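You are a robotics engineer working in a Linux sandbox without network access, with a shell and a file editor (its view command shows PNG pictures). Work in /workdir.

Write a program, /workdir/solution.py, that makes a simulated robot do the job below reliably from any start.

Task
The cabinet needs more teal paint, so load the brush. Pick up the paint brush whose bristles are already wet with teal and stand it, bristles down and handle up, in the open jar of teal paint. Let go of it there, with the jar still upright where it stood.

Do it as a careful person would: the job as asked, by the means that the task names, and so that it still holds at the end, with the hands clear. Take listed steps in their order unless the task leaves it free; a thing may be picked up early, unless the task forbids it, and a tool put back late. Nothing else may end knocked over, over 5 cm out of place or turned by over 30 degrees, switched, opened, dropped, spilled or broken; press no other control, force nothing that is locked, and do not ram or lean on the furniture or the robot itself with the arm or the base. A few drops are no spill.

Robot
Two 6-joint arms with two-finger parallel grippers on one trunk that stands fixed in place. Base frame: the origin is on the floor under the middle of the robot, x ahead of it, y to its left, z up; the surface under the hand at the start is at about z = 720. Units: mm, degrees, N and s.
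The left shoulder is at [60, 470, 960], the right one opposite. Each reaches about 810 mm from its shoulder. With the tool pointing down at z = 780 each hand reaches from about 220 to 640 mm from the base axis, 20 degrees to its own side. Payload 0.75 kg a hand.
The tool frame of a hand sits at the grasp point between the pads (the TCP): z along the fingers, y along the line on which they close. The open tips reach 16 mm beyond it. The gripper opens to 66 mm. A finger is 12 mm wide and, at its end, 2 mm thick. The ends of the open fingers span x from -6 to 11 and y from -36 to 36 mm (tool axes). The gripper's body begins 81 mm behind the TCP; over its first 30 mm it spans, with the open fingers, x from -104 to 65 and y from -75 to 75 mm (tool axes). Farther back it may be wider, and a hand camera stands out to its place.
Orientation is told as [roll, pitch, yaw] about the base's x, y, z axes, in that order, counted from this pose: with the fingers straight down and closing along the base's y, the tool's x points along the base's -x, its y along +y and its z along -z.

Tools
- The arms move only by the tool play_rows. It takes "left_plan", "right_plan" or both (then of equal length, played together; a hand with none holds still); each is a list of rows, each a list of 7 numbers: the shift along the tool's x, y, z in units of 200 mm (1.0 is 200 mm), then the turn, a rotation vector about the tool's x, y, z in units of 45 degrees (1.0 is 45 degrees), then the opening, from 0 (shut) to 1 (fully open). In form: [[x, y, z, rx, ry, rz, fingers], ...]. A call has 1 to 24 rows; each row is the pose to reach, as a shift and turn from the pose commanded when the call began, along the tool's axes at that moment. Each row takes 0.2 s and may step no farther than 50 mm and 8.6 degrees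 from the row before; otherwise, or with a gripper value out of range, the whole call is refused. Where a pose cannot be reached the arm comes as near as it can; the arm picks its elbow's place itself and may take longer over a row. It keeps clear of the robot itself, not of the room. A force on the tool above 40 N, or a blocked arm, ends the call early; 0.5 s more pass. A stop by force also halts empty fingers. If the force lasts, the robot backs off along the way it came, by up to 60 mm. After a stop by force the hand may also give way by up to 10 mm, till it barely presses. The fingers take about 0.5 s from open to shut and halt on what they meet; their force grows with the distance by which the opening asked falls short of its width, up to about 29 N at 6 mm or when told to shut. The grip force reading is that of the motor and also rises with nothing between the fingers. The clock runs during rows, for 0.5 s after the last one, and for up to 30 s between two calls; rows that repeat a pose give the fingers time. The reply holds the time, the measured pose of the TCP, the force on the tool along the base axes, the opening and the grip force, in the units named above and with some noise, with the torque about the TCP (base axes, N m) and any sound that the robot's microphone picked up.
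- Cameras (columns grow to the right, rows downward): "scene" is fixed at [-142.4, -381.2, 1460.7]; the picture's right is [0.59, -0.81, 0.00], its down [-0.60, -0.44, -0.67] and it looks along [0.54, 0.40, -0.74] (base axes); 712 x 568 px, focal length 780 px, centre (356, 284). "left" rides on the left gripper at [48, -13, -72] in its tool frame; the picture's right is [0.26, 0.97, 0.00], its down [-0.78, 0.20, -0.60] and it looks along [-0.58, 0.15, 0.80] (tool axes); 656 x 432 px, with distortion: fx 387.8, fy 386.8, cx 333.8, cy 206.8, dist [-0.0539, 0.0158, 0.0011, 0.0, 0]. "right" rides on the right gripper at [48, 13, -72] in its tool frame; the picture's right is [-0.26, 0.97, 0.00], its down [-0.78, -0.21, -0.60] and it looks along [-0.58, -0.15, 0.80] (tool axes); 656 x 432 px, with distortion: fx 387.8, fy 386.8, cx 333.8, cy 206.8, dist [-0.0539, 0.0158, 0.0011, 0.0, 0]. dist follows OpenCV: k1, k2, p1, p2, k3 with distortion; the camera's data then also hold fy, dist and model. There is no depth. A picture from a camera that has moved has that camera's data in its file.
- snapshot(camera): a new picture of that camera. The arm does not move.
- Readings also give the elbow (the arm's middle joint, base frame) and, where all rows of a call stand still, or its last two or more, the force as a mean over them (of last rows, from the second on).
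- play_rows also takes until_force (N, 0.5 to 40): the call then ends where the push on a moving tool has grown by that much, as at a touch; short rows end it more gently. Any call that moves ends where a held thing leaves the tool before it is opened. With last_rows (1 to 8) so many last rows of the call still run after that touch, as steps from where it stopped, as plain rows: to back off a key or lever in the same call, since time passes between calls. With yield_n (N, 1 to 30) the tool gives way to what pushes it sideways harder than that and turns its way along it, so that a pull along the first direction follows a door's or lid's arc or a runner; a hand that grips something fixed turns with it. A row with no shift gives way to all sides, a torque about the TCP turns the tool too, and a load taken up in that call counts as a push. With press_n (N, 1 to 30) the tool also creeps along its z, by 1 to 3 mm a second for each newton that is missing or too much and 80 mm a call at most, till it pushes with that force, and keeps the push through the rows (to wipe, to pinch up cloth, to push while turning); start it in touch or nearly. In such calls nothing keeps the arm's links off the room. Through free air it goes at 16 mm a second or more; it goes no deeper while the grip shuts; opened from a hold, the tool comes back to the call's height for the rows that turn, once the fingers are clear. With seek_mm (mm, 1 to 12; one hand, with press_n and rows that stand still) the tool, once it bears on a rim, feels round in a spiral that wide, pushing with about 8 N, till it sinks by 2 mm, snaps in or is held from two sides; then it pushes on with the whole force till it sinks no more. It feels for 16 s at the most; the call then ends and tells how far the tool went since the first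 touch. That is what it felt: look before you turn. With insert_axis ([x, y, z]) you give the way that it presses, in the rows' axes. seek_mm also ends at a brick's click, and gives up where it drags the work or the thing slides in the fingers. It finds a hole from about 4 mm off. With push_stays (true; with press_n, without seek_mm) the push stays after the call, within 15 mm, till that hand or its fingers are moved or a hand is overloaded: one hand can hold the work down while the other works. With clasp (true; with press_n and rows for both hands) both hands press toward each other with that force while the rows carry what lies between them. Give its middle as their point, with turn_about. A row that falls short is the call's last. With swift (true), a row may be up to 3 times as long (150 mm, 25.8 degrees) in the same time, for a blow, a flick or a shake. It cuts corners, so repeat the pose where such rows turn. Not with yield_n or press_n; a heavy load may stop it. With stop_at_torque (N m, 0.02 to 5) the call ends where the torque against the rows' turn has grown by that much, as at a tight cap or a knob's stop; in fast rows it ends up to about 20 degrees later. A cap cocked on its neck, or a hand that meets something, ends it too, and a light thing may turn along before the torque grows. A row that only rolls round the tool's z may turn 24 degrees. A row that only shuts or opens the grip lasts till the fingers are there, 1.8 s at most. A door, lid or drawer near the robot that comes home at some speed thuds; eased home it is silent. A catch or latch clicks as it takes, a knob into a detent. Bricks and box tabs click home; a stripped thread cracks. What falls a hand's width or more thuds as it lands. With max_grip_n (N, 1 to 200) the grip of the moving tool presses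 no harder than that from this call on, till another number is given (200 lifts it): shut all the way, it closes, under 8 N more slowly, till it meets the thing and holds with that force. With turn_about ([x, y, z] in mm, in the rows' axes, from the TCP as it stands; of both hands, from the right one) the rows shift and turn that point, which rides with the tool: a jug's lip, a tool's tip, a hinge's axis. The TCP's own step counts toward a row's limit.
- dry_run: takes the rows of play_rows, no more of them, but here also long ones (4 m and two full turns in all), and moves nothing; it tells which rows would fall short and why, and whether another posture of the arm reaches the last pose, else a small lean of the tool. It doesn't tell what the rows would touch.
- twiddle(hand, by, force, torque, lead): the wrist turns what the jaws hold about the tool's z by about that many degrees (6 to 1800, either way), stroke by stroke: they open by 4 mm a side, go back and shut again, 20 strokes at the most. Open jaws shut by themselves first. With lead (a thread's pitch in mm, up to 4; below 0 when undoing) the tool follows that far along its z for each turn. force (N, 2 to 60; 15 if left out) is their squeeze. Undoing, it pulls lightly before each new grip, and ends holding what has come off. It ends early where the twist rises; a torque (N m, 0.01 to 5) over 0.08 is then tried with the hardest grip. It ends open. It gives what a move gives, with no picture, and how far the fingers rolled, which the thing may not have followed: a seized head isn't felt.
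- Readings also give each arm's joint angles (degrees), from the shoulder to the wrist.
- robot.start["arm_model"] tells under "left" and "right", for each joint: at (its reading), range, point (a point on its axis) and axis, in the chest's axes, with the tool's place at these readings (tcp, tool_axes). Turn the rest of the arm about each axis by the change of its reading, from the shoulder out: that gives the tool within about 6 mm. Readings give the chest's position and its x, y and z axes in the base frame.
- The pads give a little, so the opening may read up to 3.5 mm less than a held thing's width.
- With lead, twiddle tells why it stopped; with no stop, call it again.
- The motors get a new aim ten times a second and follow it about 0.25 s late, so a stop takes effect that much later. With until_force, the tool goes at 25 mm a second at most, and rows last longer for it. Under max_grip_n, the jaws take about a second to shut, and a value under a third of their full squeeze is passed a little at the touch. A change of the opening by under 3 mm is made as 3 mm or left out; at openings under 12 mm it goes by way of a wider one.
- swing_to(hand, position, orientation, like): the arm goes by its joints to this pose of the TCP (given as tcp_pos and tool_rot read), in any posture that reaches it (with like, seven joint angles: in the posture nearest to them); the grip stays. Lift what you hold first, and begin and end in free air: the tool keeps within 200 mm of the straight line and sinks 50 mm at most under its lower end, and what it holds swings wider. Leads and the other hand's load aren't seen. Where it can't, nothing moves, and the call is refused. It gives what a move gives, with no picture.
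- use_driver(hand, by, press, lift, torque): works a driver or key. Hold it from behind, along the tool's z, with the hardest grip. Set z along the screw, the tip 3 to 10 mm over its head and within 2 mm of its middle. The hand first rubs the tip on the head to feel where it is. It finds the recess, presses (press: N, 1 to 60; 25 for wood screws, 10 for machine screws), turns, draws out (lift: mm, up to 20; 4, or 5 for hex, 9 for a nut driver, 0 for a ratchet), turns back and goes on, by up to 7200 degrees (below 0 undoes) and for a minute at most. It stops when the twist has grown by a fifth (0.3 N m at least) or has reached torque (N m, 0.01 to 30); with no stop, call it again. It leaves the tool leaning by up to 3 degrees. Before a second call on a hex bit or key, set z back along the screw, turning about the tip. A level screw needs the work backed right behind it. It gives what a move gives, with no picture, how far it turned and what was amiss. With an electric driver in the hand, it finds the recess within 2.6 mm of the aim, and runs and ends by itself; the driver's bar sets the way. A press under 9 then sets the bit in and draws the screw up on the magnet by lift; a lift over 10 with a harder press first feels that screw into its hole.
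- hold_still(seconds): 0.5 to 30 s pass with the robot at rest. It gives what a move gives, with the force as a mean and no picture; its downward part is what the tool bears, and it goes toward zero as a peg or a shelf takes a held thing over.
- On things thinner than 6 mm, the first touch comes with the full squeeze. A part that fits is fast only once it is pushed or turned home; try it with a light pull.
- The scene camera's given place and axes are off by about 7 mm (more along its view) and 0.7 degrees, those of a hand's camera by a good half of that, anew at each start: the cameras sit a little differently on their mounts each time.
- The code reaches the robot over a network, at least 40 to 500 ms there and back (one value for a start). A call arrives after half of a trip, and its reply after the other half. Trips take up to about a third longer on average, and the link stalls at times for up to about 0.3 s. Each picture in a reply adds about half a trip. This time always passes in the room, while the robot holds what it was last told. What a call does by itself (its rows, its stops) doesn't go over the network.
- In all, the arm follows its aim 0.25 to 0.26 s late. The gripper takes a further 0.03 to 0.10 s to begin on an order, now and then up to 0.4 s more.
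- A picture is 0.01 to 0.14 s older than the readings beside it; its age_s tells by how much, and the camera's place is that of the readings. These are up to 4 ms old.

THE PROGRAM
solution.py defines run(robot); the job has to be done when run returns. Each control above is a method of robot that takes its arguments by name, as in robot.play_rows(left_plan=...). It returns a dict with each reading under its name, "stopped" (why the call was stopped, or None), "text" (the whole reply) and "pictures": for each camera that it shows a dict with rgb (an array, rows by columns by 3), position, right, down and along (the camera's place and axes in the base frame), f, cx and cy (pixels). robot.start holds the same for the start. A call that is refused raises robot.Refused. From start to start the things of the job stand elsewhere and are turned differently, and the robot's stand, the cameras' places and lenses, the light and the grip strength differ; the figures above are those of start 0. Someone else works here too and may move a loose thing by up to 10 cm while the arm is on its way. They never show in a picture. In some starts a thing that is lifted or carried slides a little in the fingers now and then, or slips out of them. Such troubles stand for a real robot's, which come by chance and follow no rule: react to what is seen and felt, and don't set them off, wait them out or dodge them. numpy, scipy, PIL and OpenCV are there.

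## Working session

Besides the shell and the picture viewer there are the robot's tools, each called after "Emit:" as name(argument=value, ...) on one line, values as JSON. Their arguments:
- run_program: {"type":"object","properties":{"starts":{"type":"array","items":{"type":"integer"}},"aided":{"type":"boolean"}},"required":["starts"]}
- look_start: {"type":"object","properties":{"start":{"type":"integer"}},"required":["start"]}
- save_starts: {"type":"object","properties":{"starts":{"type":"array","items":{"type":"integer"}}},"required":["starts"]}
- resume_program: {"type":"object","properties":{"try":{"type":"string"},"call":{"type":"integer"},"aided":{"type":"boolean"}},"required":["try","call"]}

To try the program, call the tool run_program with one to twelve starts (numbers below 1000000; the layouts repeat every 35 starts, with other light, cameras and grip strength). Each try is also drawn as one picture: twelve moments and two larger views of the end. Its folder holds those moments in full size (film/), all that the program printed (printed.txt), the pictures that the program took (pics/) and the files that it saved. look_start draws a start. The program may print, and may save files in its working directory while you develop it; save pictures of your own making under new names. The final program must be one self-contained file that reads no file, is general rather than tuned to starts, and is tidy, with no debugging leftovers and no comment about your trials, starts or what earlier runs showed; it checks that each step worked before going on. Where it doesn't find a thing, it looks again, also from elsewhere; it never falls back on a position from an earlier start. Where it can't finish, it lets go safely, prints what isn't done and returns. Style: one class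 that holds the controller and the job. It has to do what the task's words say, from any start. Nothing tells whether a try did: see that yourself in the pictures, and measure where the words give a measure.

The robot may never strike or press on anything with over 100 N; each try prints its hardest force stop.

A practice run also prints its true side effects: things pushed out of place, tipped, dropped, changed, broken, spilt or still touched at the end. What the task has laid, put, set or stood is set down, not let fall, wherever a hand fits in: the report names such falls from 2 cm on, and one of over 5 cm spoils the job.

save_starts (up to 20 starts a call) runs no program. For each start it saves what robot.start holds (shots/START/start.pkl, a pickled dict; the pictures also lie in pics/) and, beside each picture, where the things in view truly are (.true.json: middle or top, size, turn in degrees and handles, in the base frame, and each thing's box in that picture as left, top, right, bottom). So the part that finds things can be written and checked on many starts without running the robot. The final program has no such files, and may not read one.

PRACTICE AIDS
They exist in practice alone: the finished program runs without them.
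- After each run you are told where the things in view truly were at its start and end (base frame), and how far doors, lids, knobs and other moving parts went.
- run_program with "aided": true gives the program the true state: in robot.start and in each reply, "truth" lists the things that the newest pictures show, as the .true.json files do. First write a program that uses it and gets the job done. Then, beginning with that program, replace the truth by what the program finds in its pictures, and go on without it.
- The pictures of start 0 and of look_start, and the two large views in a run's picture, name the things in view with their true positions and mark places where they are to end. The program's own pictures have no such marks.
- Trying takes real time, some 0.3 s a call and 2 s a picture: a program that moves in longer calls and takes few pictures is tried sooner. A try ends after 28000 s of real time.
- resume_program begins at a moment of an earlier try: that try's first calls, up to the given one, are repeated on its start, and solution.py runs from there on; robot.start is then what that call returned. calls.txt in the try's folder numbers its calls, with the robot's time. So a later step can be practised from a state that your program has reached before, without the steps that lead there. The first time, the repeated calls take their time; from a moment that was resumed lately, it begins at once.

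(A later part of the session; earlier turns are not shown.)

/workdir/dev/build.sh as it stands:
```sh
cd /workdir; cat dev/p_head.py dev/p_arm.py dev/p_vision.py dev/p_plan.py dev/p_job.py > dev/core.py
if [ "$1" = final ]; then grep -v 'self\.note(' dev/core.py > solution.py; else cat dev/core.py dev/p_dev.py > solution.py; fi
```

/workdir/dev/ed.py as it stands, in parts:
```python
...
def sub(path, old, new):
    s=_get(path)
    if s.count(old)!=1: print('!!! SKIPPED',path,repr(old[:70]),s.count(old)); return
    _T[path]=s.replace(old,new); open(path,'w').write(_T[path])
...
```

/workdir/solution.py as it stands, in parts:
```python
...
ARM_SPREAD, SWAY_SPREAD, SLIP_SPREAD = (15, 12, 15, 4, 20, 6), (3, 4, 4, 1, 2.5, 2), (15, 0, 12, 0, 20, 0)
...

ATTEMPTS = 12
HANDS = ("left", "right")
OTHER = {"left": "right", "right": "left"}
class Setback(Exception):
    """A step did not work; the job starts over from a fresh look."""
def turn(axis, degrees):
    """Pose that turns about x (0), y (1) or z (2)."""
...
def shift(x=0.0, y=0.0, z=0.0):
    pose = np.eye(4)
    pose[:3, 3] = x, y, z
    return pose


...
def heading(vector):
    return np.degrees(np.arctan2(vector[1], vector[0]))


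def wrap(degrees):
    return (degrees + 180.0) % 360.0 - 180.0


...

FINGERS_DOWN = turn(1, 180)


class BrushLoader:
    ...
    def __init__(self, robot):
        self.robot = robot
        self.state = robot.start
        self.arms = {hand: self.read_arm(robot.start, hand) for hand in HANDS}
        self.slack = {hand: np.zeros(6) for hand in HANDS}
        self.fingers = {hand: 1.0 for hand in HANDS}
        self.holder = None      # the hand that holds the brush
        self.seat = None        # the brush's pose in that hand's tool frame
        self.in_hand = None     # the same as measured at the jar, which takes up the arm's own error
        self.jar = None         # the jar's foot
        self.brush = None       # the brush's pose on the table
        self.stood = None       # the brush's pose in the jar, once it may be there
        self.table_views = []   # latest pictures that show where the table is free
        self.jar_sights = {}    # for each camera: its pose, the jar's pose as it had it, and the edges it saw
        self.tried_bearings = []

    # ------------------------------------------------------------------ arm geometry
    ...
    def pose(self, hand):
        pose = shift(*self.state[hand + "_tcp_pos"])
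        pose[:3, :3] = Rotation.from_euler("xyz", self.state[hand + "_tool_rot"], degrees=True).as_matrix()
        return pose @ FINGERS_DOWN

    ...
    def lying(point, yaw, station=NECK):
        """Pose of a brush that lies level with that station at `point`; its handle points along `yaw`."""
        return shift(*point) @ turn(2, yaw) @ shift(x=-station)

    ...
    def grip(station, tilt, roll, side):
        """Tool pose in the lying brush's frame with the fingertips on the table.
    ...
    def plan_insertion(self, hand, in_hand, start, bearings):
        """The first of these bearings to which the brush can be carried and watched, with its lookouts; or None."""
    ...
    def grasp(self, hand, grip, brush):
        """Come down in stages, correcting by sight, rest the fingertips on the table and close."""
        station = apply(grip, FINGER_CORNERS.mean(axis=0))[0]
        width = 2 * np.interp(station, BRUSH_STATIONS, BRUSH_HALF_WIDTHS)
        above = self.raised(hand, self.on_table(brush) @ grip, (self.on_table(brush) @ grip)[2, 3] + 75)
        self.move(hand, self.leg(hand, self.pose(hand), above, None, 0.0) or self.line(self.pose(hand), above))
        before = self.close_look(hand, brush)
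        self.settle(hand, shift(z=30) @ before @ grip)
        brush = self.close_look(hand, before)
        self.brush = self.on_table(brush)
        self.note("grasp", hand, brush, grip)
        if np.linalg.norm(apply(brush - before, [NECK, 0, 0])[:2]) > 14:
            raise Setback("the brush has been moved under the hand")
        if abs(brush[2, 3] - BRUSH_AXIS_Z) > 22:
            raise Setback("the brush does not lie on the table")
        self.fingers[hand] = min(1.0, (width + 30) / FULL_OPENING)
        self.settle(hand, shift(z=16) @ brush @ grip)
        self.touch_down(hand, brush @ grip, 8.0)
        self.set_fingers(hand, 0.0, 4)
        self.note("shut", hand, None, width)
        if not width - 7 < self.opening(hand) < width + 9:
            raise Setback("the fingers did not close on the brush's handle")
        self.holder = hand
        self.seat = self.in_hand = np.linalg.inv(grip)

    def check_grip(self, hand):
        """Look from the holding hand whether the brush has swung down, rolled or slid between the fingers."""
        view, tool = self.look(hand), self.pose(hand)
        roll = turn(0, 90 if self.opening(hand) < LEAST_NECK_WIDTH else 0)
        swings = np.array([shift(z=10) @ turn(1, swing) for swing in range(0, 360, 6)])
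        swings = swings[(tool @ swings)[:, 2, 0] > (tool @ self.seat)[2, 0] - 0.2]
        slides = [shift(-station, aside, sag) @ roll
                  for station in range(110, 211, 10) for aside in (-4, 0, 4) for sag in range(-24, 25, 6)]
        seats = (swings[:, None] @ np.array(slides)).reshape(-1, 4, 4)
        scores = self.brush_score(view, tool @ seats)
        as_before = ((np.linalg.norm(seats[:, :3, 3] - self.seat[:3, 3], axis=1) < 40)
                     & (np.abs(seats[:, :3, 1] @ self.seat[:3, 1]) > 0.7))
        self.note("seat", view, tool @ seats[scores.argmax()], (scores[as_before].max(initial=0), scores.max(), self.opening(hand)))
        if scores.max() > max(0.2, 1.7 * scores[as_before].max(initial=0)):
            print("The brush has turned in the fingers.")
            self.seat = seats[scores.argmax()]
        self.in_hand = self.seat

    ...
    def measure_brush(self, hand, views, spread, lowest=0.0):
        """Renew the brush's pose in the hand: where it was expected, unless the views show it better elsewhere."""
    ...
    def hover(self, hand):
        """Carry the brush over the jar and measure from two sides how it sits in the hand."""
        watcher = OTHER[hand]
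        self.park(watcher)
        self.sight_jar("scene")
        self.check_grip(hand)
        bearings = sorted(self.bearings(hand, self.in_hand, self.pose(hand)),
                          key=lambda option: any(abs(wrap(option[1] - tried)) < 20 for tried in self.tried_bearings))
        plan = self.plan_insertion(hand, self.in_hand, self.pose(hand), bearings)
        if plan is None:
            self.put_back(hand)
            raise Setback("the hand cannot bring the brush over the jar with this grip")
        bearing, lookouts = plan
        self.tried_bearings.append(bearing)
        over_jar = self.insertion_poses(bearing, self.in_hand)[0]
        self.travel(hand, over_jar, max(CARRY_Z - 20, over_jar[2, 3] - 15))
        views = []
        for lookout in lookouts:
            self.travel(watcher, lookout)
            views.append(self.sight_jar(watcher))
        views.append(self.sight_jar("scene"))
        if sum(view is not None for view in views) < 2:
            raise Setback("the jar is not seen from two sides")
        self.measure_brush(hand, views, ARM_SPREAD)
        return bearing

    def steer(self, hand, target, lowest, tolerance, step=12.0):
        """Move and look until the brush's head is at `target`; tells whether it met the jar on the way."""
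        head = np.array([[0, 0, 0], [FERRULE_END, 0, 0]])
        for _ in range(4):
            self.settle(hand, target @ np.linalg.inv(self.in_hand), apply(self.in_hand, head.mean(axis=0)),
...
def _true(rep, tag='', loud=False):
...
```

```bash
cd /workdir; cat dev/p_plan.py; cat dev/x_res.py; tail -40 solution.py
```

```text
    # ------------------------------------------------------------------ planning

    @staticmethod
    def lying(point, yaw, station=NECK):
        """Pose of a brush that lies level with that station at `point`; its handle points along `yaw`."""
        return shift(*point) @ turn(2, yaw) @ shift(x=-station)

    def on_table(self, pose):
        neck = apply(pose, [NECK, 0, 0])
        return self.lying([*neck[:2], BRUSH_AXIS_Z], heading(pose[:3, 0]))

    def standing(self, bearing, height, lean=LEAN, gap=None):
        """Pose of the brush over the jar's floor, leaning towards `bearing`: in the middle, or `gap` from the rim."""
        offset = 0.0 if gap is None else RIM_CONTACT - gap - (JAR_HEIGHT - JAR_FLOOR) * np.tan(np.radians(lean))
        return shift(*self.jar) @ turn(2, bearing) @ shift(offset, 0, JAR_FLOOR + height) @ turn(1, lean - 90)

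    @staticmethod
    def grip(station, tilt, roll, side):
        """Tool pose in the lying brush's frame with the fingertips on the table.

        With a positive tilt the fingers point towards the bristles; `side` turns the hand half round.
        """
        turned = turn(0, roll) @ turn(1, tilt) @ FINGERS_DOWN @ turn(2, side)
        tips = apply(turned, FINGER_CORNERS)
        lowest = tips[tips[:, 2].argmin()]
        pad = tips.mean(axis=0) - 3 * turned[:3, 2]
        drop = lowest[2] - 10 * abs(np.sin(np.radians(roll)))
        return shift(station - pad[0], -pad[1], TABLE_Z - BRUSH_AXIS_Z - drop) @ turned

    def first_lift(self, brush, grip):
        """Tool poses that take the brush off the table and out from under the base plate."""
        spheres = self.brush_spheres(brush)
        out = max(0.0, PLATE_HIGH[0] + 15 - (spheres[:, 0] - spheres[:, 3]).min())
        return [shift(z=22) @ brush @ grip, shift(out, 0, 22) @ brush @ grip]

    def lift_poses(self, hand, brush, grip):
        """Tool poses from the table on up to carrying height, or None if something is in the way."""
        poses = self.first_lift(brush, grip)
        poses += [self.raised(hand, poses[-1], height) for height in (poses[-1][2, 3] + 60, CARRY_Z)]
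        return poses if self.can_carry(hand, poses, grip) else None

    def watching_pose(self, target, bearing, slope, distance):
        """Tool pose whose camera looks at `target` along `bearing`, `slope` degrees off straight down."""
        turned = turn(2, bearing) @ turn(1, CAMERA_PITCH - slope) @ FINGERS_DOWN
        sight = apply(turned @ turn(1, -CAMERA_PITCH), UP)
        return shift(*(target - distance * sight - apply(turned, CAMERA_IN_TOOL))) @ turned

    def grasp_quality(self, hand, brush, grip, gap):
        """How much room a grasp has for joints and hand, with the pose to look from first; None if too little."""
        grasp = brush @ grip
        poses = [grasp] + [self.raised(hand, grasp, grasp[2, 3] + height) for height in (30, 75, 100)]
        if not self.fits(hand, poses, room=7.0, gap=gap):
            return None
        bearing = heading(np.cross(grasp[:3, 1], UP))
        middle = apply(brush, [BRUSH_LENGTH / 2, 0, 0])
        for slope, distance in itertools.product((10, 25, -5, 40, 50, -20, 60), (270, 330)):
            outlook = self.watching_pose(middle, bearing, slope, distance)
            if (outlook[2, 3] > TABLE_Z + JAR_HEIGHT + 45 and self.fits(hand, [outlook])
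                    and self.leg(hand, outlook, poses[-1], None, 0.0)):
                room, clear = self.joint_room(hand, grasp), min(self.clearance(hand, pose) for pose in poses)
                return min(room, 25) + min(clear, 30), outlook
        return None

    def insertion_poses(self, bearing, in_hand):
        """Tool poses over the jar, at rest in it and drawn back from the brush."""
        to_tool = np.linalg.inv(in_hand)
        rest = self.standing(bearing, 0, gap=0.0) @ to_tool
        return [self.standing(bearing, HOVER_HEIGHT) @ to_tool, self.standing(bearing, 0) @ to_tool,
                rest, rest @ shift(z=-RETREAT)]

    def bearings(self, hand, in_hand, start):
        """Directions in which this hand can lean the brush in the jar, as (quality, bearing), best first."""
        options = []
        for bearing in range(0, 360, 15):
            poses = self.insertion_poses(bearing, in_hand)
            room = min(self.joint_room(hand, pose) for pose in poses)
            if room >= 9 and self.fits(hand, poses):
                swing = np.abs(self.inverse(hand, poses[0]) - self.inverse(hand, start))[3:].max()
                clear = min(self.clearance(hand, pose) for pose in poses)
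                options.append((min(room, 30) + min(clear, 25) - swing / 12, bearing))
        return sorted(options, reverse=True)

    def lookouts(self, watcher, obstacles, blockers):
        """Poses from which a hand sees the jar and what is over it past the blockers: (direction, quality, pose)."""
        over_jar = self.jar + np.outer([JAR_HEIGHT, 135, 175, 215], UP)
        found = []
        for direction in range(0, 360, 10):
            foot = [self.jar - JAR_RADIUS * turn(2, direction + side)[:3, 0] for side in (0, -60, 60)]
            options = []
            for slope, distance in ((68, 350), (58, 330), (68, 290), (48, 340), (62, 420), (50, 420), (62, 510)):
                pose = self.watching_pose(self.jar + 140 * UP, direction, slope, distance)
                rays = np.linspace(np.r_[over_jar, foot], apply(pose, CAMERA_IN_TOOL), 40)
                rays = np.concatenate([rays, np.zeros((40, 7, 1))], axis=2)
                past_plate = self.gap_to_plate(rays.reshape(-1, 4))
                if (past_plate > 3 and self.fits(watcher, [pose], obstacles, gap=15.0)
                        and self.gap_between(rays[:, :5].reshape(-1, 4), blockers) > 10):
                    options.append((direction, min(past_plate, 24) / 20 - max(distance, 350) / 150, pose))
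            if options:
                found.append(max(options, key=lambda option: option[1]))
        return sorted(found, key=lambda option: -option[1])

    def lookout_pair(self, holder, bearing, in_hand):
        """Two lookouts well apart that the other hand can reach, or None.

        The first shows the brush's flat face; the last, where the hand stays, shows its lean.
        """
        def alike(one, other):
            return abs(np.cos(np.radians(one - other)))

        watcher, poses = OTHER[holder], self.insertion_poses(bearing, in_hand)
        working = [self.spheres(holder, pose) for pose in poses]
        obstacles = np.concatenate(working + [self.brush_spheres(poses[0] @ in_hand)])
        blockers = np.concatenate([spheres[len(FINGER_SPHERES):] for spheres in working[:3]])
        from_scene = heading(self.jar - self.robot.start["pictures"]["scene"]["position"])
        pairs = []
        for first, last in itertools.permutations(self.lookouts(watcher, obstacles, blockers), 2):
            apart = abs(wrap(first[0] - last[0]))
            if 20 <= apart <= 120:
                quality = (min(apart, 60) / 40 - apart / 300 + first[1] / 2 + last[1]
                           + min(alike(first[0], bearing), 0.7) - abs(alike(last[0], bearing) - 0.55)
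                           - alike(last[0], from_scene) / 2)
                pairs.append((quality, [first[2], last[2]]))
        for _, pair in sorted(pairs, key=lambda option: -option[0])[:5]:
            stops = [self.parking_pose(watcher), *pair, self.parking_pose(watcher)]
            if all(self.route(watcher, here, there, obstacles) for here, there in zip(stops, stops[1:])):
                return pair
        return None

    def can_reach(self, hand, pose, start=None):
        """Whether a route leads there, from the parking pose unless told otherwise, with the other arm parked."""
        parked = self.spheres(OTHER[hand], self.parking_pose(OTHER[hand]))
        return bool(self.route(hand, self.parking_pose(hand) if start is None else start, pose, parked))

    def plan_insertion(self, hand, in_hand, start, bearings):
        """The first of these bearings to which the brush can be carried and watched, with its lookouts; or None."""
        for _, bearing in bearings[:6]:
            if self.can_reach(hand, self.insertion_poses(bearing, in_hand)[0], start):
                pair = self.lookout_pair(hand, bearing, in_hand)
                if pair:
                    return bearing, pair
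        return None

    def plan_grasp(self, brush, gap=12.0):
        """Hand, grip, outlook and lift of the best grasp from which the brush can be stood in the jar, or None."""
        options = []
        for hand, side, tilt, roll in itertools.product(HANDS, (0, 180), (25, 20, 15, 10), (0, -8, 8)):
            grip = self.grip(NECK, tilt, roll, side)
            grasp = self.grasp_quality(hand, brush, grip, gap)
            lift = grasp and self.lift_poses(hand, brush, grip)
            bearings = lift and self.bearings(hand, np.linalg.inv(grip), lift[-1])
            if bearings:
                quality = grasp[0] + bearings[0][0] + tilt / 2 - 3 * abs(roll) - side / 20
                options.append((quality, hand, grip, grasp[1], lift, bearings))
        for _, hand, grip, outlook, lift, bearings in sorted(options, key=lambda option: -option[0]):
            if self.can_reach(hand, outlook) and self.plan_insertion(hand, np.linalg.inv(grip), lift[-1], bearings):
                return hand, grip, outlook, lift
        return None

    def can_carry(self, hand, poses, grip):
        """Whether arm and brush pass along these poses."""
        path = self.lines(poses, 40.0, 15.0)
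        brush = np.concatenate([self.brush_spheres(pose @ np.linalg.inv(grip)) for pose in path])
        return (self.gap_to_jar(brush) > min(8.0, self.gap_to_jar(self.brush_spheres(self.brush)) - 2)
                and self.fits(hand, path, room=4.0, gap=5.0))

    def is_free(self, brush):
        """Whether a recent picture shows bare table, or just the wet brush, all over this footprint."""
        patch = apply(brush, self.grid((-20, -40), (BRUSH_LENGTH + 21, 41), 10.0, -5.0))
        own = apply(np.linalg.inv(self.brush), patch)
        free = (np.abs(own[:, 1]) < 42) & (np.abs(own[:, 0] - BRUSH_LENGTH / 2) < BRUSH_LENGTH / 2 + 22)
        for view in self.table_views:
            warmth, seen = self.sample(view, patch)
            free |= seen & (np.abs(warmth) < 0.04)
        return free.mean() > 0.97

    def free_spots(self):
        """Places on the table near the brush's own where it could lie, nearest first."""
        neck, yaw = apply(self.brush, [NECK, 0, 0]), heading(self.brush[:3, 0])
        moves = itertools.product((0, 50, 100, 150, -50, -100, -150), range(-180, 181, 60), (0, 35, -35, 70, -70))
        for dx, dy, turned in sorted(moves, key=lambda move: np.hypot(*move[:2]) + abs(move[2])):
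            spot = self.lying(neck + [dx, dy, 0], yaw + turned)
            spheres = self.brush_spheres(spot)
            if (spheres[:, 0].min() > PLATE_HIGH[0] + 25 and self.gap_to_jar(spheres) > 45
                    and apply(spot, [NECK, 0, 0])[0] > PLATE_HIGH[0] + 115 and self.is_free(spot)):
                yield spot

    def plan_shunt(self, gap, spots):
        """For a brush that lies awkwardly: hand, grip, outlook and the way to a better spot, or None."""
        options = []
        for hand, side, station, tilt, roll in itertools.product(
                HANDS, (0, 180), (NECK, 89.0, 64.0, 185.0), (0, 15, -15, -28, 28, -42, 42), (0, -10, 10, -20, 20)):
            grip = self.grip(station, tilt, roll, side)
            grasp = self.grasp_quality(hand, self.brush, grip, gap)
            if grasp:
                quality = grasp[0] - abs(roll) - abs(tilt) / 5 - abs(station - 110) / 4
                options.append((quality, hand, grip, grasp[1]))
        options.sort(key=lambda option: -option[0])
        for spot in itertools.islice(self.free_spots(), spots if options else 0):
            if self.plan_grasp(spot, 22.0):
                for _, hand, grip, outlook in options:
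                    way = self.first_lift(self.brush, grip) + [shift(z=30) @ spot @ grip, spot @ grip]
                    if self.can_carry(hand, way, grip) and self.can_reach(hand, outlook):
                        return hand, grip, outlook, way
        return None

    def plan_pick(self):
        """Hand, grip, outlook, and the way to carry the brush: up, or to a better spot first; or None."""
        for gap, spots in ((12.0, 16), (5.0, 70)):
            plan = self.plan_grasp(self.brush, gap) or self.plan_shunt(gap, spots)
            if plan:
                return plan
        return None

def run(robot):
    robot.start["pictures"] = dict(robot.start.get("pictures") or {}, **robot.snapshot(camera="scene")["pictures"])
    L = BrushLoader(robot)
    SETUP(L)
    try: L.run()
    finally: _pk.dump((_PICS, _LOG), open('log.pkl', 'wb'))
        if b is not None: _LOG.append((kind, a['index'], a['pose'], b))
BrushLoader.note = _note
_PICS = []
def _look(self, camera):
    rep = self.robot.snapshot(camera=camera)
    _PICS.append((camera, rep["pictures"][camera]))
    _true(rep)
    return dict(self.make_view(camera, rep["pictures"][camera]), index=len(_PICS) - 1)
BrushLoader.look = _look
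_run = run
def run(robot):
    try: _run(robot)
    finally: _pk.dump((_PICS, _LOG), open('log.pkl', 'wb'))
_PLAYS = []
_play = BrushLoader.play
def _play_logged(self, hand, twists, **options):
    before = self.state
    try: _play(self, hand, twists, **options)
    finally:
        keep = lambda s: {k: v for k, v in s.items() if k not in ('pictures', 'arm_model', 'truth')}
        _PLAYS.append((hand, [np.array(t) for t in twists], keep(before), keep(self.state), self.holder))
        _pk.dump((_PLAYS, self.arms), open('plays.pkl', 'wb'))
BrushLoader.play = _play_logged

def run(robot):
    robot.start["pictures"] = dict(robot.start.get("pictures") or {}, **robot.snapshot(camera="scene")["pictures"])
    L = BrushLoader(robot)
    SETUP(L)
    try: L.run()
    finally: _pk.dump((_PICS, _LOG), open('log.pkl', 'wb'))
def SETUP(L):
    r=L.robot
    L.holder='left'; L.fingers['left']=0.0; L.seat=L.in_hand=np.linalg.inv(L.grip(130,20,0,0))
    L.jar=np.array([468.7,-90.9,720]); L.brush=L.lying([410,200,727],38.7)
    for n in (3,2,1.5,1):
        L.state=r.play_rows(left_plan=[[0,0,0,0,0,0,0],[0,0,0.01,0,0,0,0],[0,0,0,0,0,0,0]],max_grip_n=n)
        rep=r.snapshot(camera='left'); _true(rep,str((n,L.state['left_opening'],L.state['left_grasp_force'])),loud=True)
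        t=[t for t in rep['truth'] if t['name']=='wet paint brush']
        if not t or t[0]['tilt']>30: break
    L.state=r.play_rows(left_plan=[[0,0,0,0,0,0,0]]*2,max_grip_n=200)
```

```bash
cd /workdir; cat dev/p_vision.py; cat dev/p_dev.py; cat dev/ed.py; cat dev/sum.sh
```

```text
    # ------------------------------------------------------------------ pictures

    @staticmethod
    def make_view(name, picture):
        """A picture as camera pose, lens, and maps of warmth (wood > 0 > teal) and of what robot or glare hide."""
        rgb = cv2.GaussianBlur(picture["rgb"].astype(np.float32), (0, 0), 0.7)
        light, clipped = rgb.sum(axis=2), rgb > 251
        grey = (light > 300) & (light < 720) & (np.ptp(rgb, axis=2) < 0.08 * light) & ~clipped.any(axis=2)
        if grey.any():
            rgb /= 3 * np.median(rgb[grey] / light[grey][:, None], axis=0)
        # An overexposed channel is guessed from the others: grey, unless green shows more than blue, as wood does.
        red, green, blue = np.moveaxis(rgb, 2, 0)
        blue = np.where(clipped[..., 2], rgb.max(axis=2), blue)
        yellowed = np.maximum(green, blue + np.clip(6 * (green - blue), 0, 0.2 * blue))
        green = np.where(clipped[..., 0] & clipped[..., 1], yellowed, green)
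        red = np.where(clipped[..., 0], np.maximum(red, green + 0.6 * (green - blue)), red)
        warmth = (red - blue) / np.maximum(red + green + blue, 330)
        axes = np.array([picture["right"], picture["down"], picture["along"]], float).T
        pose = shift(*picture["position"])
        pose[:3, :3] = Rotation.from_matrix(axes).as_matrix()
        return {
            "name": name, "pose": pose, "warmth": warmth,
            "height_error": 9.0 if name == "scene" else 14.0,
            "angle_error": 0.7 if name == "scene" else 4.0,
            "hidden": ((light < 270) & (np.abs(warmth) < 0.05)) | (clipped[..., 1] & (np.abs(warmth) < 0.015)),
            "focal": np.array([picture["f"], picture.get("fy", picture["f"])]),
            "centre": np.array([picture["cx"], picture["cy"]]) - 0.5,
            "radial": np.asarray(picture.get("dist", (0.0, 0.0)))[:2],
        }

    @staticmethod
    def project(view, points):
        local = (points - view["pose"][:3, 3]) @ view["pose"][:3, :3]
        flat = local[..., :2] / np.maximum(local[..., 2:], 1.0)
        r2 = np.minimum((flat ** 2).sum(axis=-1, keepdims=True), 2.0)
        k1, k2 = view["radial"]
        return flat * (1 + r2 * (k1 + r2 * k2)) * view["focal"] + view["centre"]

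    def sample(self, view, points):
        """Warmth at these points, and whether the picture shows them."""
        height, width = view["warmth"].shape
        pixel = np.rint(self.project(view, points)).astype(int)
        col, row = pixel[..., 0].clip(0, width - 1), pixel[..., 1].clip(0, height - 1)
        inside = (col == pixel[..., 0]) & (row == pixel[..., 1])
        return view["warmth"][row, col], inside & ~view["hidden"][row, col]

    @staticmethod
    def share(values, seen, doubt):
        """Mean over the seen samples, drawn towards `doubt` where few are seen."""
        weight = np.where(seen, 1.0, 0.15)
        return (np.where(seen, values, doubt) * weight).sum(axis=-1) / weight.sum(axis=-1)

    # ------------------------------------------------------------------ how the things look

    @staticmethod
    def brush_outline(poses, eye, stations, sides):
        """Points of the brush's outline as seen from `eye`, and the outward way there."""
        axis, across, tip = poses[..., None, :3, 0], poses[..., None, :3, 1], poses[..., None, :3, 3]
        outward = unit(np.cross(axis, tip - eye))
        facing = np.tanh(8 * (outward * across).sum(axis=-1, keepdims=True))
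        half = np.interp(stations, BRUSH_STATIONS, BRUSH_HALF_WIDTHS)[:, None]
        round_part = np.minimum(half, BRUSH_HALF_THICKNESS)
        reach = (half - round_part) * facing * across + round_part * outward
        return tip + stations[:, None] * axis + sides[:, None] * reach, outward

    def brush_score(self, view, poses, lowest=0.0):
        """How much each pose shows teal tips, bare bristles, a ferrule and a wooden handle (0 to 1).

        What lies nearer to the tips than station `lowest` is left out, as hidden in the jar.
        """
        eye = view["pose"][:3, 3]

        def part(stations, sides, beyond=0.0):
            stations, sides = np.array(list(itertools.product(stations, sides)), float).T
            points, outward = self.brush_outline(poses, eye, stations, sides)
            warmth, seen = self.sample(view, points + beyond * sides[:, None] * outward)
            return warmth, seen & (stations >= lowest)

        def wooden(warmth):
            return np.clip((warmth - 0.015) / 0.03, 0, 1)

        paint, seen_paint = part((6, 12, 18), (-0.7, 0, 0.7))
        bristle, seen_bristle = part((35, 42), (-0.7, -0.25, 0.25, 0.7))
        ferrule, seen_ferrule = part((56, 64, 72), (-0.6, 0, 0.6))
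        shoulder, seen_shoulder = part((86, 92, 98), (-0.7, 0, 0.7))
        handle, seen_handle = part(range(125, 222, 12), (-0.5, 0.5))
        beside, seen_beside = part((38, 90, 120, 140, 160, 180, 200, 220), (-1, 1), 7.0)
        parts = [(PAINT_END, np.clip(-paint / 0.12, 0, 1), seen_paint, 0.7),
                 (BRISTLE_END, np.clip(bristle / 0.08, 0, 1), seen_bristle, 0.7),
                 (FERRULE_END, 1 - np.clip((np.abs(ferrule) - 0.04) / 0.04, 0, 1), seen_ferrule, 0.8),
                 (SHOULDER_END, wooden(shoulder), seen_shoulder, 0.6),
                 (BRUSH_LENGTH, wooden(handle), seen_handle, 0.6),
                 (BRUSH_LENGTH, 1 - 0.7 * wooden(beside), seen_beside, 0.9)]
        return np.prod([self.share(*looks) for end, *looks in parts if end > lowest], axis=0)

    def brush_edges(self, pose, eye, lowest=0.0):
        """Edge points, their tangents, their outward ways and the sign of the warmth inside."""
        axis, across, face = pose[:3, :3].T
        stations = np.repeat(np.r_[4:23:4, 32:46:3, 84:225:4], 2).astype(float)
        sides = np.resize([-1.0, 1.0], len(stations))
        points, outward = self.brush_outline(pose, eye, stations, sides)
        ahead, _ = self.brush_outline(pose, eye, stations + 2, sides)
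        edges = [(points, ahead - points, sides[:, None] * outward, np.sign(stations - PAINT_END))]
        near_face = face * np.tanh(4 * unit(eye - pose[:3, 3]) @ face) * BRUSH_HALF_THICKNESS
        for station, way, sign, half, lift in ((1.0, -1, -1, 14, 0), (PAINT_END, -1, 1, 14, 1),
                                               (BRISTLE_END, 1, 1, 13, 1), (FERRULE_END, -1, 1, 13, 1),
                                               (BRUSH_LENGTH - 0.5, 1, 1, 1, 0)):
            line = pose[:3, 3] + station * axis + lift * near_face + np.linspace(-half, half, 5)[:, None] * across
            edges.append((line, np.tile(across, (5, 1)), np.tile(way * axis, (5, 1)), np.full(5, sign)))
        columns = [np.concatenate(column) for column in zip(*edges)]
        shown = (columns[0] - pose[:3, 3]) @ axis > lowest - 1
        return [column[shown] for column in columns]

    @staticmethod
    def jar_outline(eyes, count, grow=0.0):
        """Closed outline in the jar's frame as seen from `eyes`: far rim, side, near foot, side."""
        bearing = np.arctan2(eyes[..., 1:2], eyes[..., 0:1])
        distance = np.hypot(eyes[..., 0:1], eyes[..., 1:2])
        tangent = np.arccos(np.minimum(JAR_RADIUS / (distance + 1e-9), 0.99))
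        arc, side = np.linspace(-1, 1, 2 * count), np.linspace(12, 60, count)
        ones = np.ones(count)
        angle = bearing + np.concatenate([np.pi + arc * (np.pi - tangent), -tangent * ones,
                                          arc * tangent, tangent * ones], axis=-1)
        radius = grow + np.repeat([RIM_RADIUS, JAR_RADIUS, FOOT_RADIUS, JAR_RADIUS], [2 * count, count] * 2)
        height = np.r_[np.full(2 * count, JAR_HEIGHT - 0.5 + grow), side[::-1],
                       np.full(2 * count, JAR_FLOOR - 0.6 * grow), side]
        return np.stack([radius * np.cos(angle), radius * np.sin(angle), height + 0 * angle], axis=-1)

    def jar_score(self, view, poses):
        """How much each upright pose shows a teal rim, foot and sides with no teal around them (0 to 1)."""
        feet = poses[:, None, :3, 3]
        eyes = view["pose"][:3, 3] - poses[:, :3, 3]
        angle = np.linspace(0, 2 * np.pi, 20, endpoint=False)
        circle = np.c_[np.cos(angle), np.sin(angle), 0 * angle]

        def teal(points):
            warmth, seen = self.sample(view, feet + points)
            return np.clip((-warmth - 0.02) / 0.06, 0, 1), np.clip((warmth - 0.02) / 0.02, 0, 1), seen

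        paint, label, seen = teal(self.jar_outline(eyes, 6, -2.5))
        around, _, _ = teal(self.jar_outline(eyes, 6, 3.5))
        rim_edge, body_edge = slice(0, 12), slice(12, None)
        border = paint * (1 - around)
        rim = self.share(border[:, rim_edge], seen[:, rim_edge], 0.0)
        body = self.share(np.maximum(border, 0.6 * label)[:, body_edge], seen[:, body_edge], 0.2)
        ring = teal((RIM_RADIUS - 1) * circle + (JAR_HEIGHT - 1) * UP)[0].mean(axis=-1)
        mouth = teal(30 * circle + JAR_HEIGHT * UP)[0].mean(axis=-1)
        return rim * (0.2 + 0.8 * body) * ring * (0.7 + 0.3 * mouth) * np.minimum(1, seen.mean(axis=-1) / 0.6)

    def jar_edges(self, pose, eye):
        """Like brush_edges; along the sides the edge is either teal paint or the warm label."""
        points = apply(pose, self.jar_outline(apply(np.linalg.inv(pose), eye), 14))
        tangents = np.concatenate([np.gradient(run, axis=0) for run in np.split(points, [28, 42, 70])])
        outward = points - apply(pose, [0, 0, JAR_HEIGHT / 2])
        order = np.r_[0:84, 28:42, 70:84]
        return points[order], tangents[order], outward[order], np.where(np.arange(len(order)) < 84, -1, 1)

    # ------------------------------------------------------------------ fitting a thing to pictures

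    def match_edges(self, view, edges, pose, reach_mm):
        """Seek the model's edges in the picture; gives model points, image normals and found offsets."""
        eye = view["pose"][:3, 3]
        points, tangents, outward, signs = edges(pose, eye)
        pixels = self.project(view, points)
        along = unit(self.project(view, points + unit(tangents)) - pixels)
        normals = np.c_[-along[:, 1], along[:, 0]]
        normals *= np.sign(((self.project(view, points + unit(outward)) - pixels) * normals).sum(1))[:, None]
        reach = int(max(3, reach_mm * view["focal"][0] / np.linalg.norm(points.mean(axis=0) - eye)))
        steps = np.arange(-reach - 2, reach + 3)
        lines = (pixels[:, None] + steps[:, None] * normals[:, None]).astype(np.float32)
        profile = cv2.remap(view["warmth"], lines[..., 0], lines[..., 1], cv2.INTER_LINEAR,
                            borderMode=cv2.BORDER_REPLICATE) * signs[:, None]
        drop = profile[:, :-2] - profile[:, 2:]
        inner, peaks = profile[:, :-4], drop[:, 1:-1]
        usable = (peaks >= drop[:, :-2]) & (peaks >= drop[:, 2:]) & (peaks > 0.012) & (inner > 0.02)
        merit = np.where(usable, np.sqrt(np.abs(peaks)) / (1 + (steps[2:-2] / reach) ** 2), 0)
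        best, index = merit.argmax(axis=1), np.arange(len(points))
        before, at, after = (drop[index, best + k] for k in range(3))
        offsets = steps[best + 2] + 0.5 * (after - before) / np.maximum(2 * at - before - after, 1e-6)
        size = np.array(view["warmth"].shape[::-1])
        found = (merit.max(axis=1) > 0) & ((pixels > 3) & (pixels < size - 4)).all(axis=1)
        targets = (pixels * normals).sum(axis=1) + offsets
        return view, apply(np.linalg.inv(pose), points[found]), normals[found], targets[found]

    def solve_pose(self, matches, pose, prior, spread, scale, centre=np.eye(4)):
        """Robust least squares on matched edges, held near `prior`; also gives how many edges agree."""
        def misses(candidate):
            return np.concatenate([(self.project(view, apply(candidate, points)) * normals).sum(axis=1) - targets
                                   for view, points, normals, targets in matches])

        def residuals(candidate):
            return np.r_[misses(candidate), twist_between(prior @ centre, candidate @ centre) / spread]

        for _ in range(6):
            error = residuals(pose)
            slopes = np.array([residuals(twisted(pose, 0.01 * step)) - error for step in np.eye(6)]).T / 0.01
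            weights = np.r_[0.3 / (1 + (error[:-6] / scale) ** 2), np.ones(6)]
            weighted = slopes.T * weights
            pose = twisted(pose, -np.linalg.solve(weighted @ slopes, weighted @ error))
        return pose, int((np.abs(misses(pose)) < 1.5).sum())

    def fit(self, view, edges, pose, spread):
        prior, agreeing = pose, 0
        for reach_mm, scale in ((6, 3.0), (4.5, 2.0), (3, 1.2), (2.5, 0.8)):
            matches = [self.match_edges(view, edges, pose, reach_mm)]
            pose, agreeing = self.solve_pose(matches, pose, prior, np.array(spread, float), scale)
        return pose, agreeing

    @staticmethod
    def best_pose(score, view, poses):
        if not len(poses):
            return None, 0.0
        scores = np.concatenate([score(view, poses[k:k + 4000]) for k in range(0, len(poses), 4000)])
        return poses[scores.argmax()], float(scores.max())

    @staticmethod
    def grid(low, high, step, z):
        xs, ys = np.meshgrid(np.arange(low[0], high[0], step), np.arange(low[1], high[1], step))
        return np.c_[xs.ravel(), ys.ravel(), np.full(xs.size, z)]

    @staticmethod
    def placed(turns, positions):
        poses = np.array(np.broadcast_to(turns, (len(positions), 4, 4)))
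        poses[:, :3, 3] = positions
        return poses

    @staticmethod
    def agrees(view, pose, place):
        """Whether a thing seen at `pose` may be at `place`, given how far the camera's aim can be off."""
        distance = np.linalg.norm(place - view["pose"][:3, 3])
        return np.linalg.norm(pose[:2, 3] - place[:2]) < 8 + distance * np.radians(1.6 * view["angle_error"])

    def find_jar(self, view, near=None, within=140.0):
        """Pose of the jar as this view has it, and how many edges agree; where expected, it may be half hidden."""
        low, high = WORK_AREA if near is None else (near[:2] - within, near[:2] + within)
        levels = np.arange(-2.4, 2.5, 0.6) * view["height_error"]
        feet = np.concatenate([self.grid(low, high, 3.0, TABLE_Z + level) for level in levels])
        spokes = [[[x * radius, y * radius, JAR_HEIGHT - 2] for radius in (35, 39, 43)]
                  for x, y in ((0, 1), (0, -1), (1, 0), (-1, 0))]
        feet = feet[self.sample(view, feet[:, None] + np.array(spokes)[:, 1])[0].min(axis=1) < -0.03]
        on_rim = self.sample(view, feet[:, None, None] + spokes)[0].min(axis=2) < -0.03
        feet = feet[on_rim.sum(axis=1) >= 3]
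        pose, score = self.best_pose(self.jar_score, view, self.placed(np.eye(4), feet))
        self.note("jar", view, pose, score)
        expected = score > 0 and near is not None and self.agrees(view, pose, near)
        if score < (0.25 if expected else 0.42):
            return None, 0
        height, tilt = view["height_error"], view["angle_error"]
        pose, agreeing = self.fit(view, self.jar_edges, pose, (30, 30, height, tilt, tilt, 0.01))
        self.note("jarfit", view, pose, agreeing)
        return (pose, agreeing) if agreeing >= 36 else (None, 0)

    def find_lying_brush(self, view, near=None, within=150.0):
        """Pose of the wet brush on the table as this view has it, or None."""
        low, high = WORK_AREA if near is None else (near[:2] - within, near[:2] + within)
        levels = np.arange(-2, 3) * view["height_error"]
        spots = np.concatenate([self.grid(low, high, 5.0, BRUSH_AXIS_Z + level) for level in levels])
        warmth, seen = self.sample(view, spots)
        spots = spots[seen & (warmth > 0.06)]
        poses = []
        for yaw in range(0, 360, 4):
            turned = turn(2, yaw)
            tips = spots - (PAINT_END + BRISTLE_END) / 2 * turned[:3, 0]
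            warmth, seen = self.sample(view, tips + PAINT_END / 2 * turned[:3, 0])
            poses.append(self.placed(turned, tips[seen & (warmth < -0.08)]))
        return self.confirm_lying_brush(view, np.concatenate(poses), 0.45, 45)

    def confirm_lying_brush(self, view, poses, least_score, least_edges):
        pose, score = self.best_pose(self.brush_score, view, poses)
        self.note("brush", view, pose, score)
        if score < least_score:
            return None
        height, tilt = view["height_error"], view["angle_error"]
        pose, agreeing = self.fit(view, self.brush_edges, pose, (30, 30, height, tilt, tilt, 10))
        self.note("brushfit", view, pose, agreeing)
        return pose if agreeing >= least_edges else None



import pickle as _pk, builtins as _b
np.set_printoptions(precision=1, suppress=True, linewidth=200)
_LOG = []
_F = open('log.txt', 'w')
def _p(*a, loud=False):
    _b.print(*a, file=_F, flush=True)
    if loud: _b.print(*a)
def print(*a): _p(*a, loud=True)
def _true(rep, tag='', loud=False):
    T = {t['name']: t for t in rep.get("truth") or []}
    t, j = T.get('wet paint brush'), T.get('teal paint jar')
    s = ''
    if t:
        s += f"{t['centre']} yaw {t['yaw']} tilt {t['tilt']} z {t['foot_top_z']}"
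        if j and t['tilt'] > 30:
            c, y, e = np.array(t['centre']), np.radians(t['yaw']), np.radians(t['tilt'])
            h = -np.array([np.cos(y), np.sin(y)])
            d = c[:2] - 114 * np.cos(e) * h - j['centre'][:2]
            s += f" tip along {d @ h:.1f} across {h[0]*d[1]-h[1]*d[0]:.1f}"
    if j: s += f" jar {j['centre']}"
    if s: _p('    TRUE', tag, s, loud=loud)
def _note(self, kind, a, b, c):
    t = self.state.get("time", 0)
    if kind == "follow":
        e = (self.pose(a) - b)[:3, 3]
        _p(f"  {t} mv {a[0]} n{c} to {b[:3,3].round()} err {e} {np.linalg.norm(twist_between(b, self.pose(a))[3:]):.1f}d F {self.state[a+'_force']} op {self.opening(a)} {self.state['stopped'] or ''}",
              [l for l in self.state['text'].split('\n') if not l.startswith(('left_', 'right_', 'time', 'chest', 'left joints', 'right joints'))] or '')
    elif kind == "plan":
        _p(f"{t} PLAN {a} station {b[0,3]:.0f} tilt {np.degrees(np.arcsin(-b[0,2])):.0f} roll {np.degrees(np.arcsin(b[2,1])):.0f} side {int(b[1,1]<0)} to {c[-1][:3,3].round()} jar {self.jar} neck {apply(self.brush,[NECK,0,0])} yaw {heading(self.brush[:3,0]):.0f}")
    elif kind == "grasp":
        _p(f"{t} GRASP neck {apply(b,[NECK,0,0])} yaw {heading(b[:3,0]):.1f}")
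    elif kind == "shut":
        _p(f"{t} SHUT opening {self.opening(a)} want {c:.1f} grip {self.state[a+'_grasp_force']} tcp {self.pose(a)[:3,3]} F {self.state[a+'_force']}")
    elif kind == "stage":
        _p(f"{t} STAGE {c[0]} miss {c[1]:.1f} tip-jar {b[:3,3]-self.jar} axis {(b[:3,0]*100).round()} nudge {c[2]}")
    elif kind == "joint":
        _p(f"{t} JOINT {[v['name'] for v in a]} agree {c[0]} change {c[1]}")
        for v in a: _LOG.append((kind, v['index'], v['pose'], b))
    elif kind == "stands":
        _p(f"{t} STANDS {[v['name'] for v in a]} score {c:.2f} lean {np.degrees(np.arccos(b[2,0])):.0f}")
        for v in a: _LOG.append((kind, v['index'], v['pose'], b))
    elif kind == "seat":
        _p(f"{t} SEAT slight {c[0]:.2f} best {c[1]:.2f} change {c[2]} centre {apply(b,[114,0,0])} axis {(b[:3,0]*100).round()}")
        _LOG.append((kind, a['index'], a['pose'], b))
    elif kind == "peek":
        if self.robot.start.get("truth") is not None:
            _true(self.robot.snapshot(camera="scene" if c == "end" else OTHER[a]), c, loud=False)
    else:
        where = None if b is None else (b[:3, 3] if kind.startswith('jar') else apply(b, [NECK, 0, 0]))
        _p(f"    {kind} {a['name']}#{a['index']} {c:.2f} {where if kind.endswith('fit') or c < 0.5 else ''}")
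        if b is not None: _LOG.append((kind, a['index'], a['pose'], b))
BrushLoader.note = _note
_PICS = []
def _look(self, camera):
    rep = self.robot.snapshot(camera=camera)
    _PICS.append((camera, rep["pictures"][camera]))
    _true(rep)
    return dict(self.make_view(camera, rep["pictures"][camera]), index=len(_PICS) - 1)
BrushLoader.look = _look
_run = run
def run(robot):
    try: _run(robot)
    finally: _pk.dump((_PICS, _LOG), open('log.pkl', 'wb'))
_PLAYS = []
_play = BrushLoader.play
def _play_logged(self, hand, twists, **options):
    before = self.state
    try: _play(self, hand, twists, **options)
    finally:
        keep = lambda s: {k: v for k, v in s.items() if k not in ('pictures', 'arm_model', 'truth')}
        _PLAYS.append((hand, [np.array(t) for t in twists], keep(before), keep(self.state), self.holder))
        _pk.dump((_PLAYS, self.arms), open('plays.pkl', 'wb'))
BrushLoader.play = _play_logged
H,A,V,P,J=['dev/p_%s.py'%n for n in ('head','arm','vision','plan','job')]
_T={}
def _get(p):
    if p not in _T: _T[p]=open(p).read()
    return _T[p]
def sub(path, old, new):
    s=_get(path)
    if s.count(old)!=1: print('!!! SKIPPED',path,repr(old[:70]),s.count(old)); return
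    _T[path]=s.replace(old,new); open(path,'w').write(_T[path])
def between(path, a, b, new):
    s=_get(path)
    try: i=s.index(a); j=s.index(b,i) if b else len(s)
    except ValueError: print('!!! SKIPPED',path,repr(a[:60]),repr(b)); return
    _T[path]=s[:i]+new+s[j:]; open(path,'w').write(_T[path])
# summary of runs: sh dev/sum.sh 015
for d in runs/$1_start*; do echo "== $d $(grep -c Setback $d/log.txt) setbacks; $(grep STANDS $d/log.txt | awk '{printf "%s ", $(NF-2)}')"; grep 'TRUE \(at rim\|down\|end\)' $d/log.txt | sed 's/.*TRUE //; s/\[[^]]*\] yaw//; s/\.0//g' | cut -c1-100; done
```

```bash
cd /workdir; for d in runs/01[5-7]_start* runs/021_start*; do awk '/SEAT|PLAN/{f=1} f&&/JOINT/{print; f=0}' $d/log.txt; done | sed 's/.*agree//' | head -70
```

```text
 41 change [ 0.2  1.3  5.1 -1.6 -4.   1.7]
 120 change [ 1.4  5.5 -5.5  2.3 -2.9 -2.4]
 175 change [-10.4   0.4  -7.4  -3.    2.2  -3.4]
 124 change [ 9.6  0.9  2.7  1.7 -3.5  1.1]
 165 change [-1.2 -4.3  4.5  5.9 -0.1 -0.7]
 25 change [-7.3  4.8  7.   3.2  0.5  0.8]
 87 change [ 4.3  0.9  3.  -1.2 -0.7 -5.5]
 227 change [ 1.5  6.4 -2.1 -0.4  1.7  1.5]
 170 change [-10.7  -3.    4.5  -4.1  -0.4  -2.2]
 124 change [-0.3  0.   1.9  3.2  0.9 -3.1]
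 79 change [-6.2  5.1 -0.6 -1.3  2.3  2.3]
 84 change [-3.8  1.1  0.5 -0.1 -2.3 -1.8]
 236 change [-8.7 -0.8  3.9 -2.3 -2.6 -3.2]
 157 change [ 0.2  8.8  0.5  0.6 -1.2 -1.8]
 207 change [-7.8 -2.5 -1.8  5.6  1.7  2.4]
 43 change [-3.3 -0.7 -1.6 -1.  -1.7 -2.6]
 39 change [4.5 4.6 3.5 0.4 3.8 0.8]
 20 change [-3.1  5.   2.4 -0.1 -8.1 -0.2]
 107 change [ 5.1 -2.5 -0.4  1.9 -1.1  2.1]
 61 change [-6.1  7.3  5.  -3.  -1.8  1.4]
 173 change [-4.2 -2.4  1.8 -1.2  0.5 -2.5]
 63 change [  2.1   1.6 -10.    1.2   2.5  -0.8]
 13 change [ 3.5 -2.7  1.1  0.7  0.9  2.9]
 44 change [-3.1 -3.9 -3.   0.2  2.1 -1.4]
 126 change [ 2.9  3.2 -3.3  2.9  0.1 -0.4]
 48 change [-14.3   3.6   4.7   1.    2.9  -0. ]
 124 change [-2.4  0.5  3.2 -2.5  0.8  0.8]
 122 change [-8.2  2.5 -7.9 -1.2 -1.8  0.7]
 121 change [ 9.4 -4.2  0.6 -3.5 -0.2  1.9]
 136 change [-4.8  4.3 -7.4 -1.   3.5 -1.1]
```

```bash
cd /workdir; cat > dev/tmp.py <<'EOF'
exec(open('dev/ed.py').read())
sub(J,'''        self.seat = self.in_hand = np.linalg.inv(grip)

''','''        self.seat = self.in_hand = np.linalg.inv(grip)
        self.tried_bearings = []

''')
sub(J,'''        swings = np.array([shift(z=10) @ turn(1, swing) for swing in range(0, 360, 6)])''',
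'''        swings = np.array([PADS @ turn(1, swing) for swing in range(0, 360, 6)])''')
sub(J,'''        plan = self.plan_insertion(hand, self.in_hand, self.pose(hand), bearings)
        if plan is None:
''','''        plan = self.plan_insertion(hand, self.in_hand, self.pose(hand), bearings)
        if plan is None or len(self.tried_bearings) >= TRIES_PER_GRIP:
''')
sub(J,'''            raise Setback("the hand cannot bring the brush over the jar with this grip")''','''            raise Setback("the hand cannot bring the brush into the jar with this grip")''')
sub(J,'''        self.measure_brush(hand, views, ARM_SPREAD)
        return bearing
''','''        self.measure_brush(hand, views, ARM_SPREAD)
        swing = wrap(heading(self.in_hand[[2, 0], 0]) - heading(self.seat[[2, 0], 0]))
        if abs(swing) > 15:
            self.seat = PADS @ turn(1, swing) @ np.linalg.inv(PADS) @ self.seat
            raise Setback("the brush has swung in the fingers")
        return bearing
''')
sub(H,'''ATTEMPTS = 12
''','''ATTEMPTS, TRIES_PER_GRIP = 14, 4
''')
sub(H,'''FINGERS_DOWN = turn(1, 180)
''','''FINGERS_DOWN = turn(1, 180)
PADS = shift(z=10)    # a held brush swings about this point of the tool
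''')
sub(H,'''        self.tried_bearings = []
''','''        self.tried_bearings = []    # the ways of leaning the brush that were tried with the present grip
''') if 'tried_bearings' in open(H).read() else sub(A,'''        self.tried_bearings = []
''','''        self.tried_bearings = []    # the ways of leaning the brush that were tried with the present grip
''')
EOF
python3 dev/tmp.py; sh dev/build.sh; cat dev/x_res.py >> solution.py; cat >> solution.py <<'EOF'
def SETUP(L):
    r=L.robot
    L.holder='left'; L.fingers['left']=0.0; L.seat=L.in_hand=np.linalg.inv(L.grip(130,20,0,0))
    L.jar=np.array([468.7,-90.9,720]); L.brush=L.lying([410,200,727],38.7)
    for n in (3,2,1.5,1):
        L.state=r.play_rows(left_plan=[[0,0,0,0,0,0,0],[0,0,0.01,0,0,0,0],[0,0,0,0,0,0,0]],max_grip_n=n)
        rep=r.snapshot(camera='left'); _true(rep,str((n,L.state['left_opening'],L.state['left_grasp_force'])),loud=True)
        t=[t for t in rep['truth'] if t['name']=='wet paint brush']
        if not t or t[0]['tilt']>30: break
    L.state=r.play_rows(left_plan=[[0,0,0,0,0,0,0]]*2,max_grip_n=200)
EOF
python3 -c "import solution"; ls runs | tail -8; grep -n "tried_bearings" dev/p_*.py
```

```text
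!!! SKIPPED dev/p_head.py 'FINGERS_DOWN = turn(1, 180)\n' 0
019_start28
020_start28
021_start28
021_start3
021_start6
022_start3
023_start28
024_start28
dev/p_arm.py:21:        self.tried_bearings = []    # the ways of leaning the brush that were tried with the present grip
dev/p_job.py:125:        self.tried_bearings = []
dev/p_job.py:258:                          key=lambda option: any(abs(wrap(option[1] - tried)) < 20 for tried in self.tried_bearings))
dev/p_job.py:260:        if plan is None or len(self.tried_bearings) >= TRIES_PER_GRIP:
dev/p_job.py:264:        self.tried_bearings.append(bearing)
```

```bash
cd /workdir; grep -n "FINGERS_DOWN =" dev/p_*.py; tail -8 dev/p_head.py; head -5 dev/p_arm.py
```

```text
dev/p_arm.py:1:FINGERS_DOWN = turn(1, 180)


def twisted(pose, twist):
    step = shift(*twist[:3])
    step[:3, :3] = Rotation.from_rotvec(twist[3:], degrees=True).as_matrix()
    return pose @ step


FINGERS_DOWN = turn(1, 180)


class BrushLoader:
    """Controller and job."""
```

```bash
cd /workdir; cat > dev/tmp.py <<'EOF'
exec(open('dev/ed.py').read())
sub(A,'''FINGERS_DOWN = turn(1, 180)
''','''FINGERS_DOWN = turn(1, 180)
PADS = shift(z=10)    # a held brush swings about this point of the tool
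''')
EOF
python3 dev/tmp.py; cat > dev/setup50.py <<'EOF'
def SETUP(L):
    r=L.robot
    L.holder='left'; L.fingers['left']=0.0; L.seat=L.in_hand=np.linalg.inv(L.grip(130,20,0,0))
    L.jar=np.array([468.7,-90.9,720]); L.brush=L.lying([410,200,727],38.7)
    for n in (3,2,1.5,1):
        L.state=r.play_rows(left_plan=[[0,0,0,0,0,0,0],[0,0,0.01,0,0,0,0],[0,0,0,0,0,0,0]],max_grip_n=n)
        rep=r.snapshot(camera='left'); _true(rep,str((n,L.state['left_opening'],L.state['left_grasp_force'])),loud=True)
        t=[t for t in rep['truth'] if t['name']=='wet paint brush']
        if not t or t[0]['tilt']>30: break
    L.state=r.play_rows(left_plan=[[0,0,0,0,0,0,0]]*2,max_grip_n=200)
EOF
sh dev/build.sh; cat dev/x_res.py dev/setup50.py >> solution.py; python3 -c "import solution"
```

```text
(no output)
```

Emit:
resume_program(try="021_start28", call=39, aided=true)

```text
start 28: the program ran to its end; ended at 1683 s after 738 calls; force stops 0; side effects: brush on the floor; picture: runs/025_start28/film.png
truly, at the start (base frame, mm): wet paint brush middle [412.0, 121.0, 727.0], turned -140.0 degrees; teal paint jar middle [461.0, -87.0, 764.0], turned -140.0 degrees
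truly, at the end (base frame, mm): teal paint jar middle [461.0, -87.0, 764.0], turned -140.0 degrees
truly, parts that move: mirror door turns from 0 (shut) to 120 (open) degrees: 0 at the start, 0 to 0 on the way, 0 at the end
    TRUE (3, 17.0, 5.2) [416.0, 206.0, 971.0] yaw -146.0 tilt 1 z [962.0, 981.0] jar [461.0, -87.0, 764.0]
    TRUE (2, 17.2, 1.7) [414.0, 205.0, 968.0] yaw -147.0 tilt 50 z [876.0, 1061.0] tip along 46.3 across 270.5 jar [461.0, -87.0, 764.0]
Setback: the brush has swung in the fingers.
Setback: the hand cannot bring the brush into the jar with this grip.
Setback: the wet brush was not found.
Setback: the wet brush was not found.
Setback: the wet brush was not found.
Setback: the wet brush was not found.
Setback: the wet brush was not found.
Setback: the wet brush was not found.
Setback: the wet brush was not found.
Setback: the wet brush was not found.
Setback: the wet brush was not found.
Setback: the wet brush was not found.
Setback: the wet brush was not found.
Setback: the wet brush was not found.
Not done: the brush is not seen standing in the jar.
```

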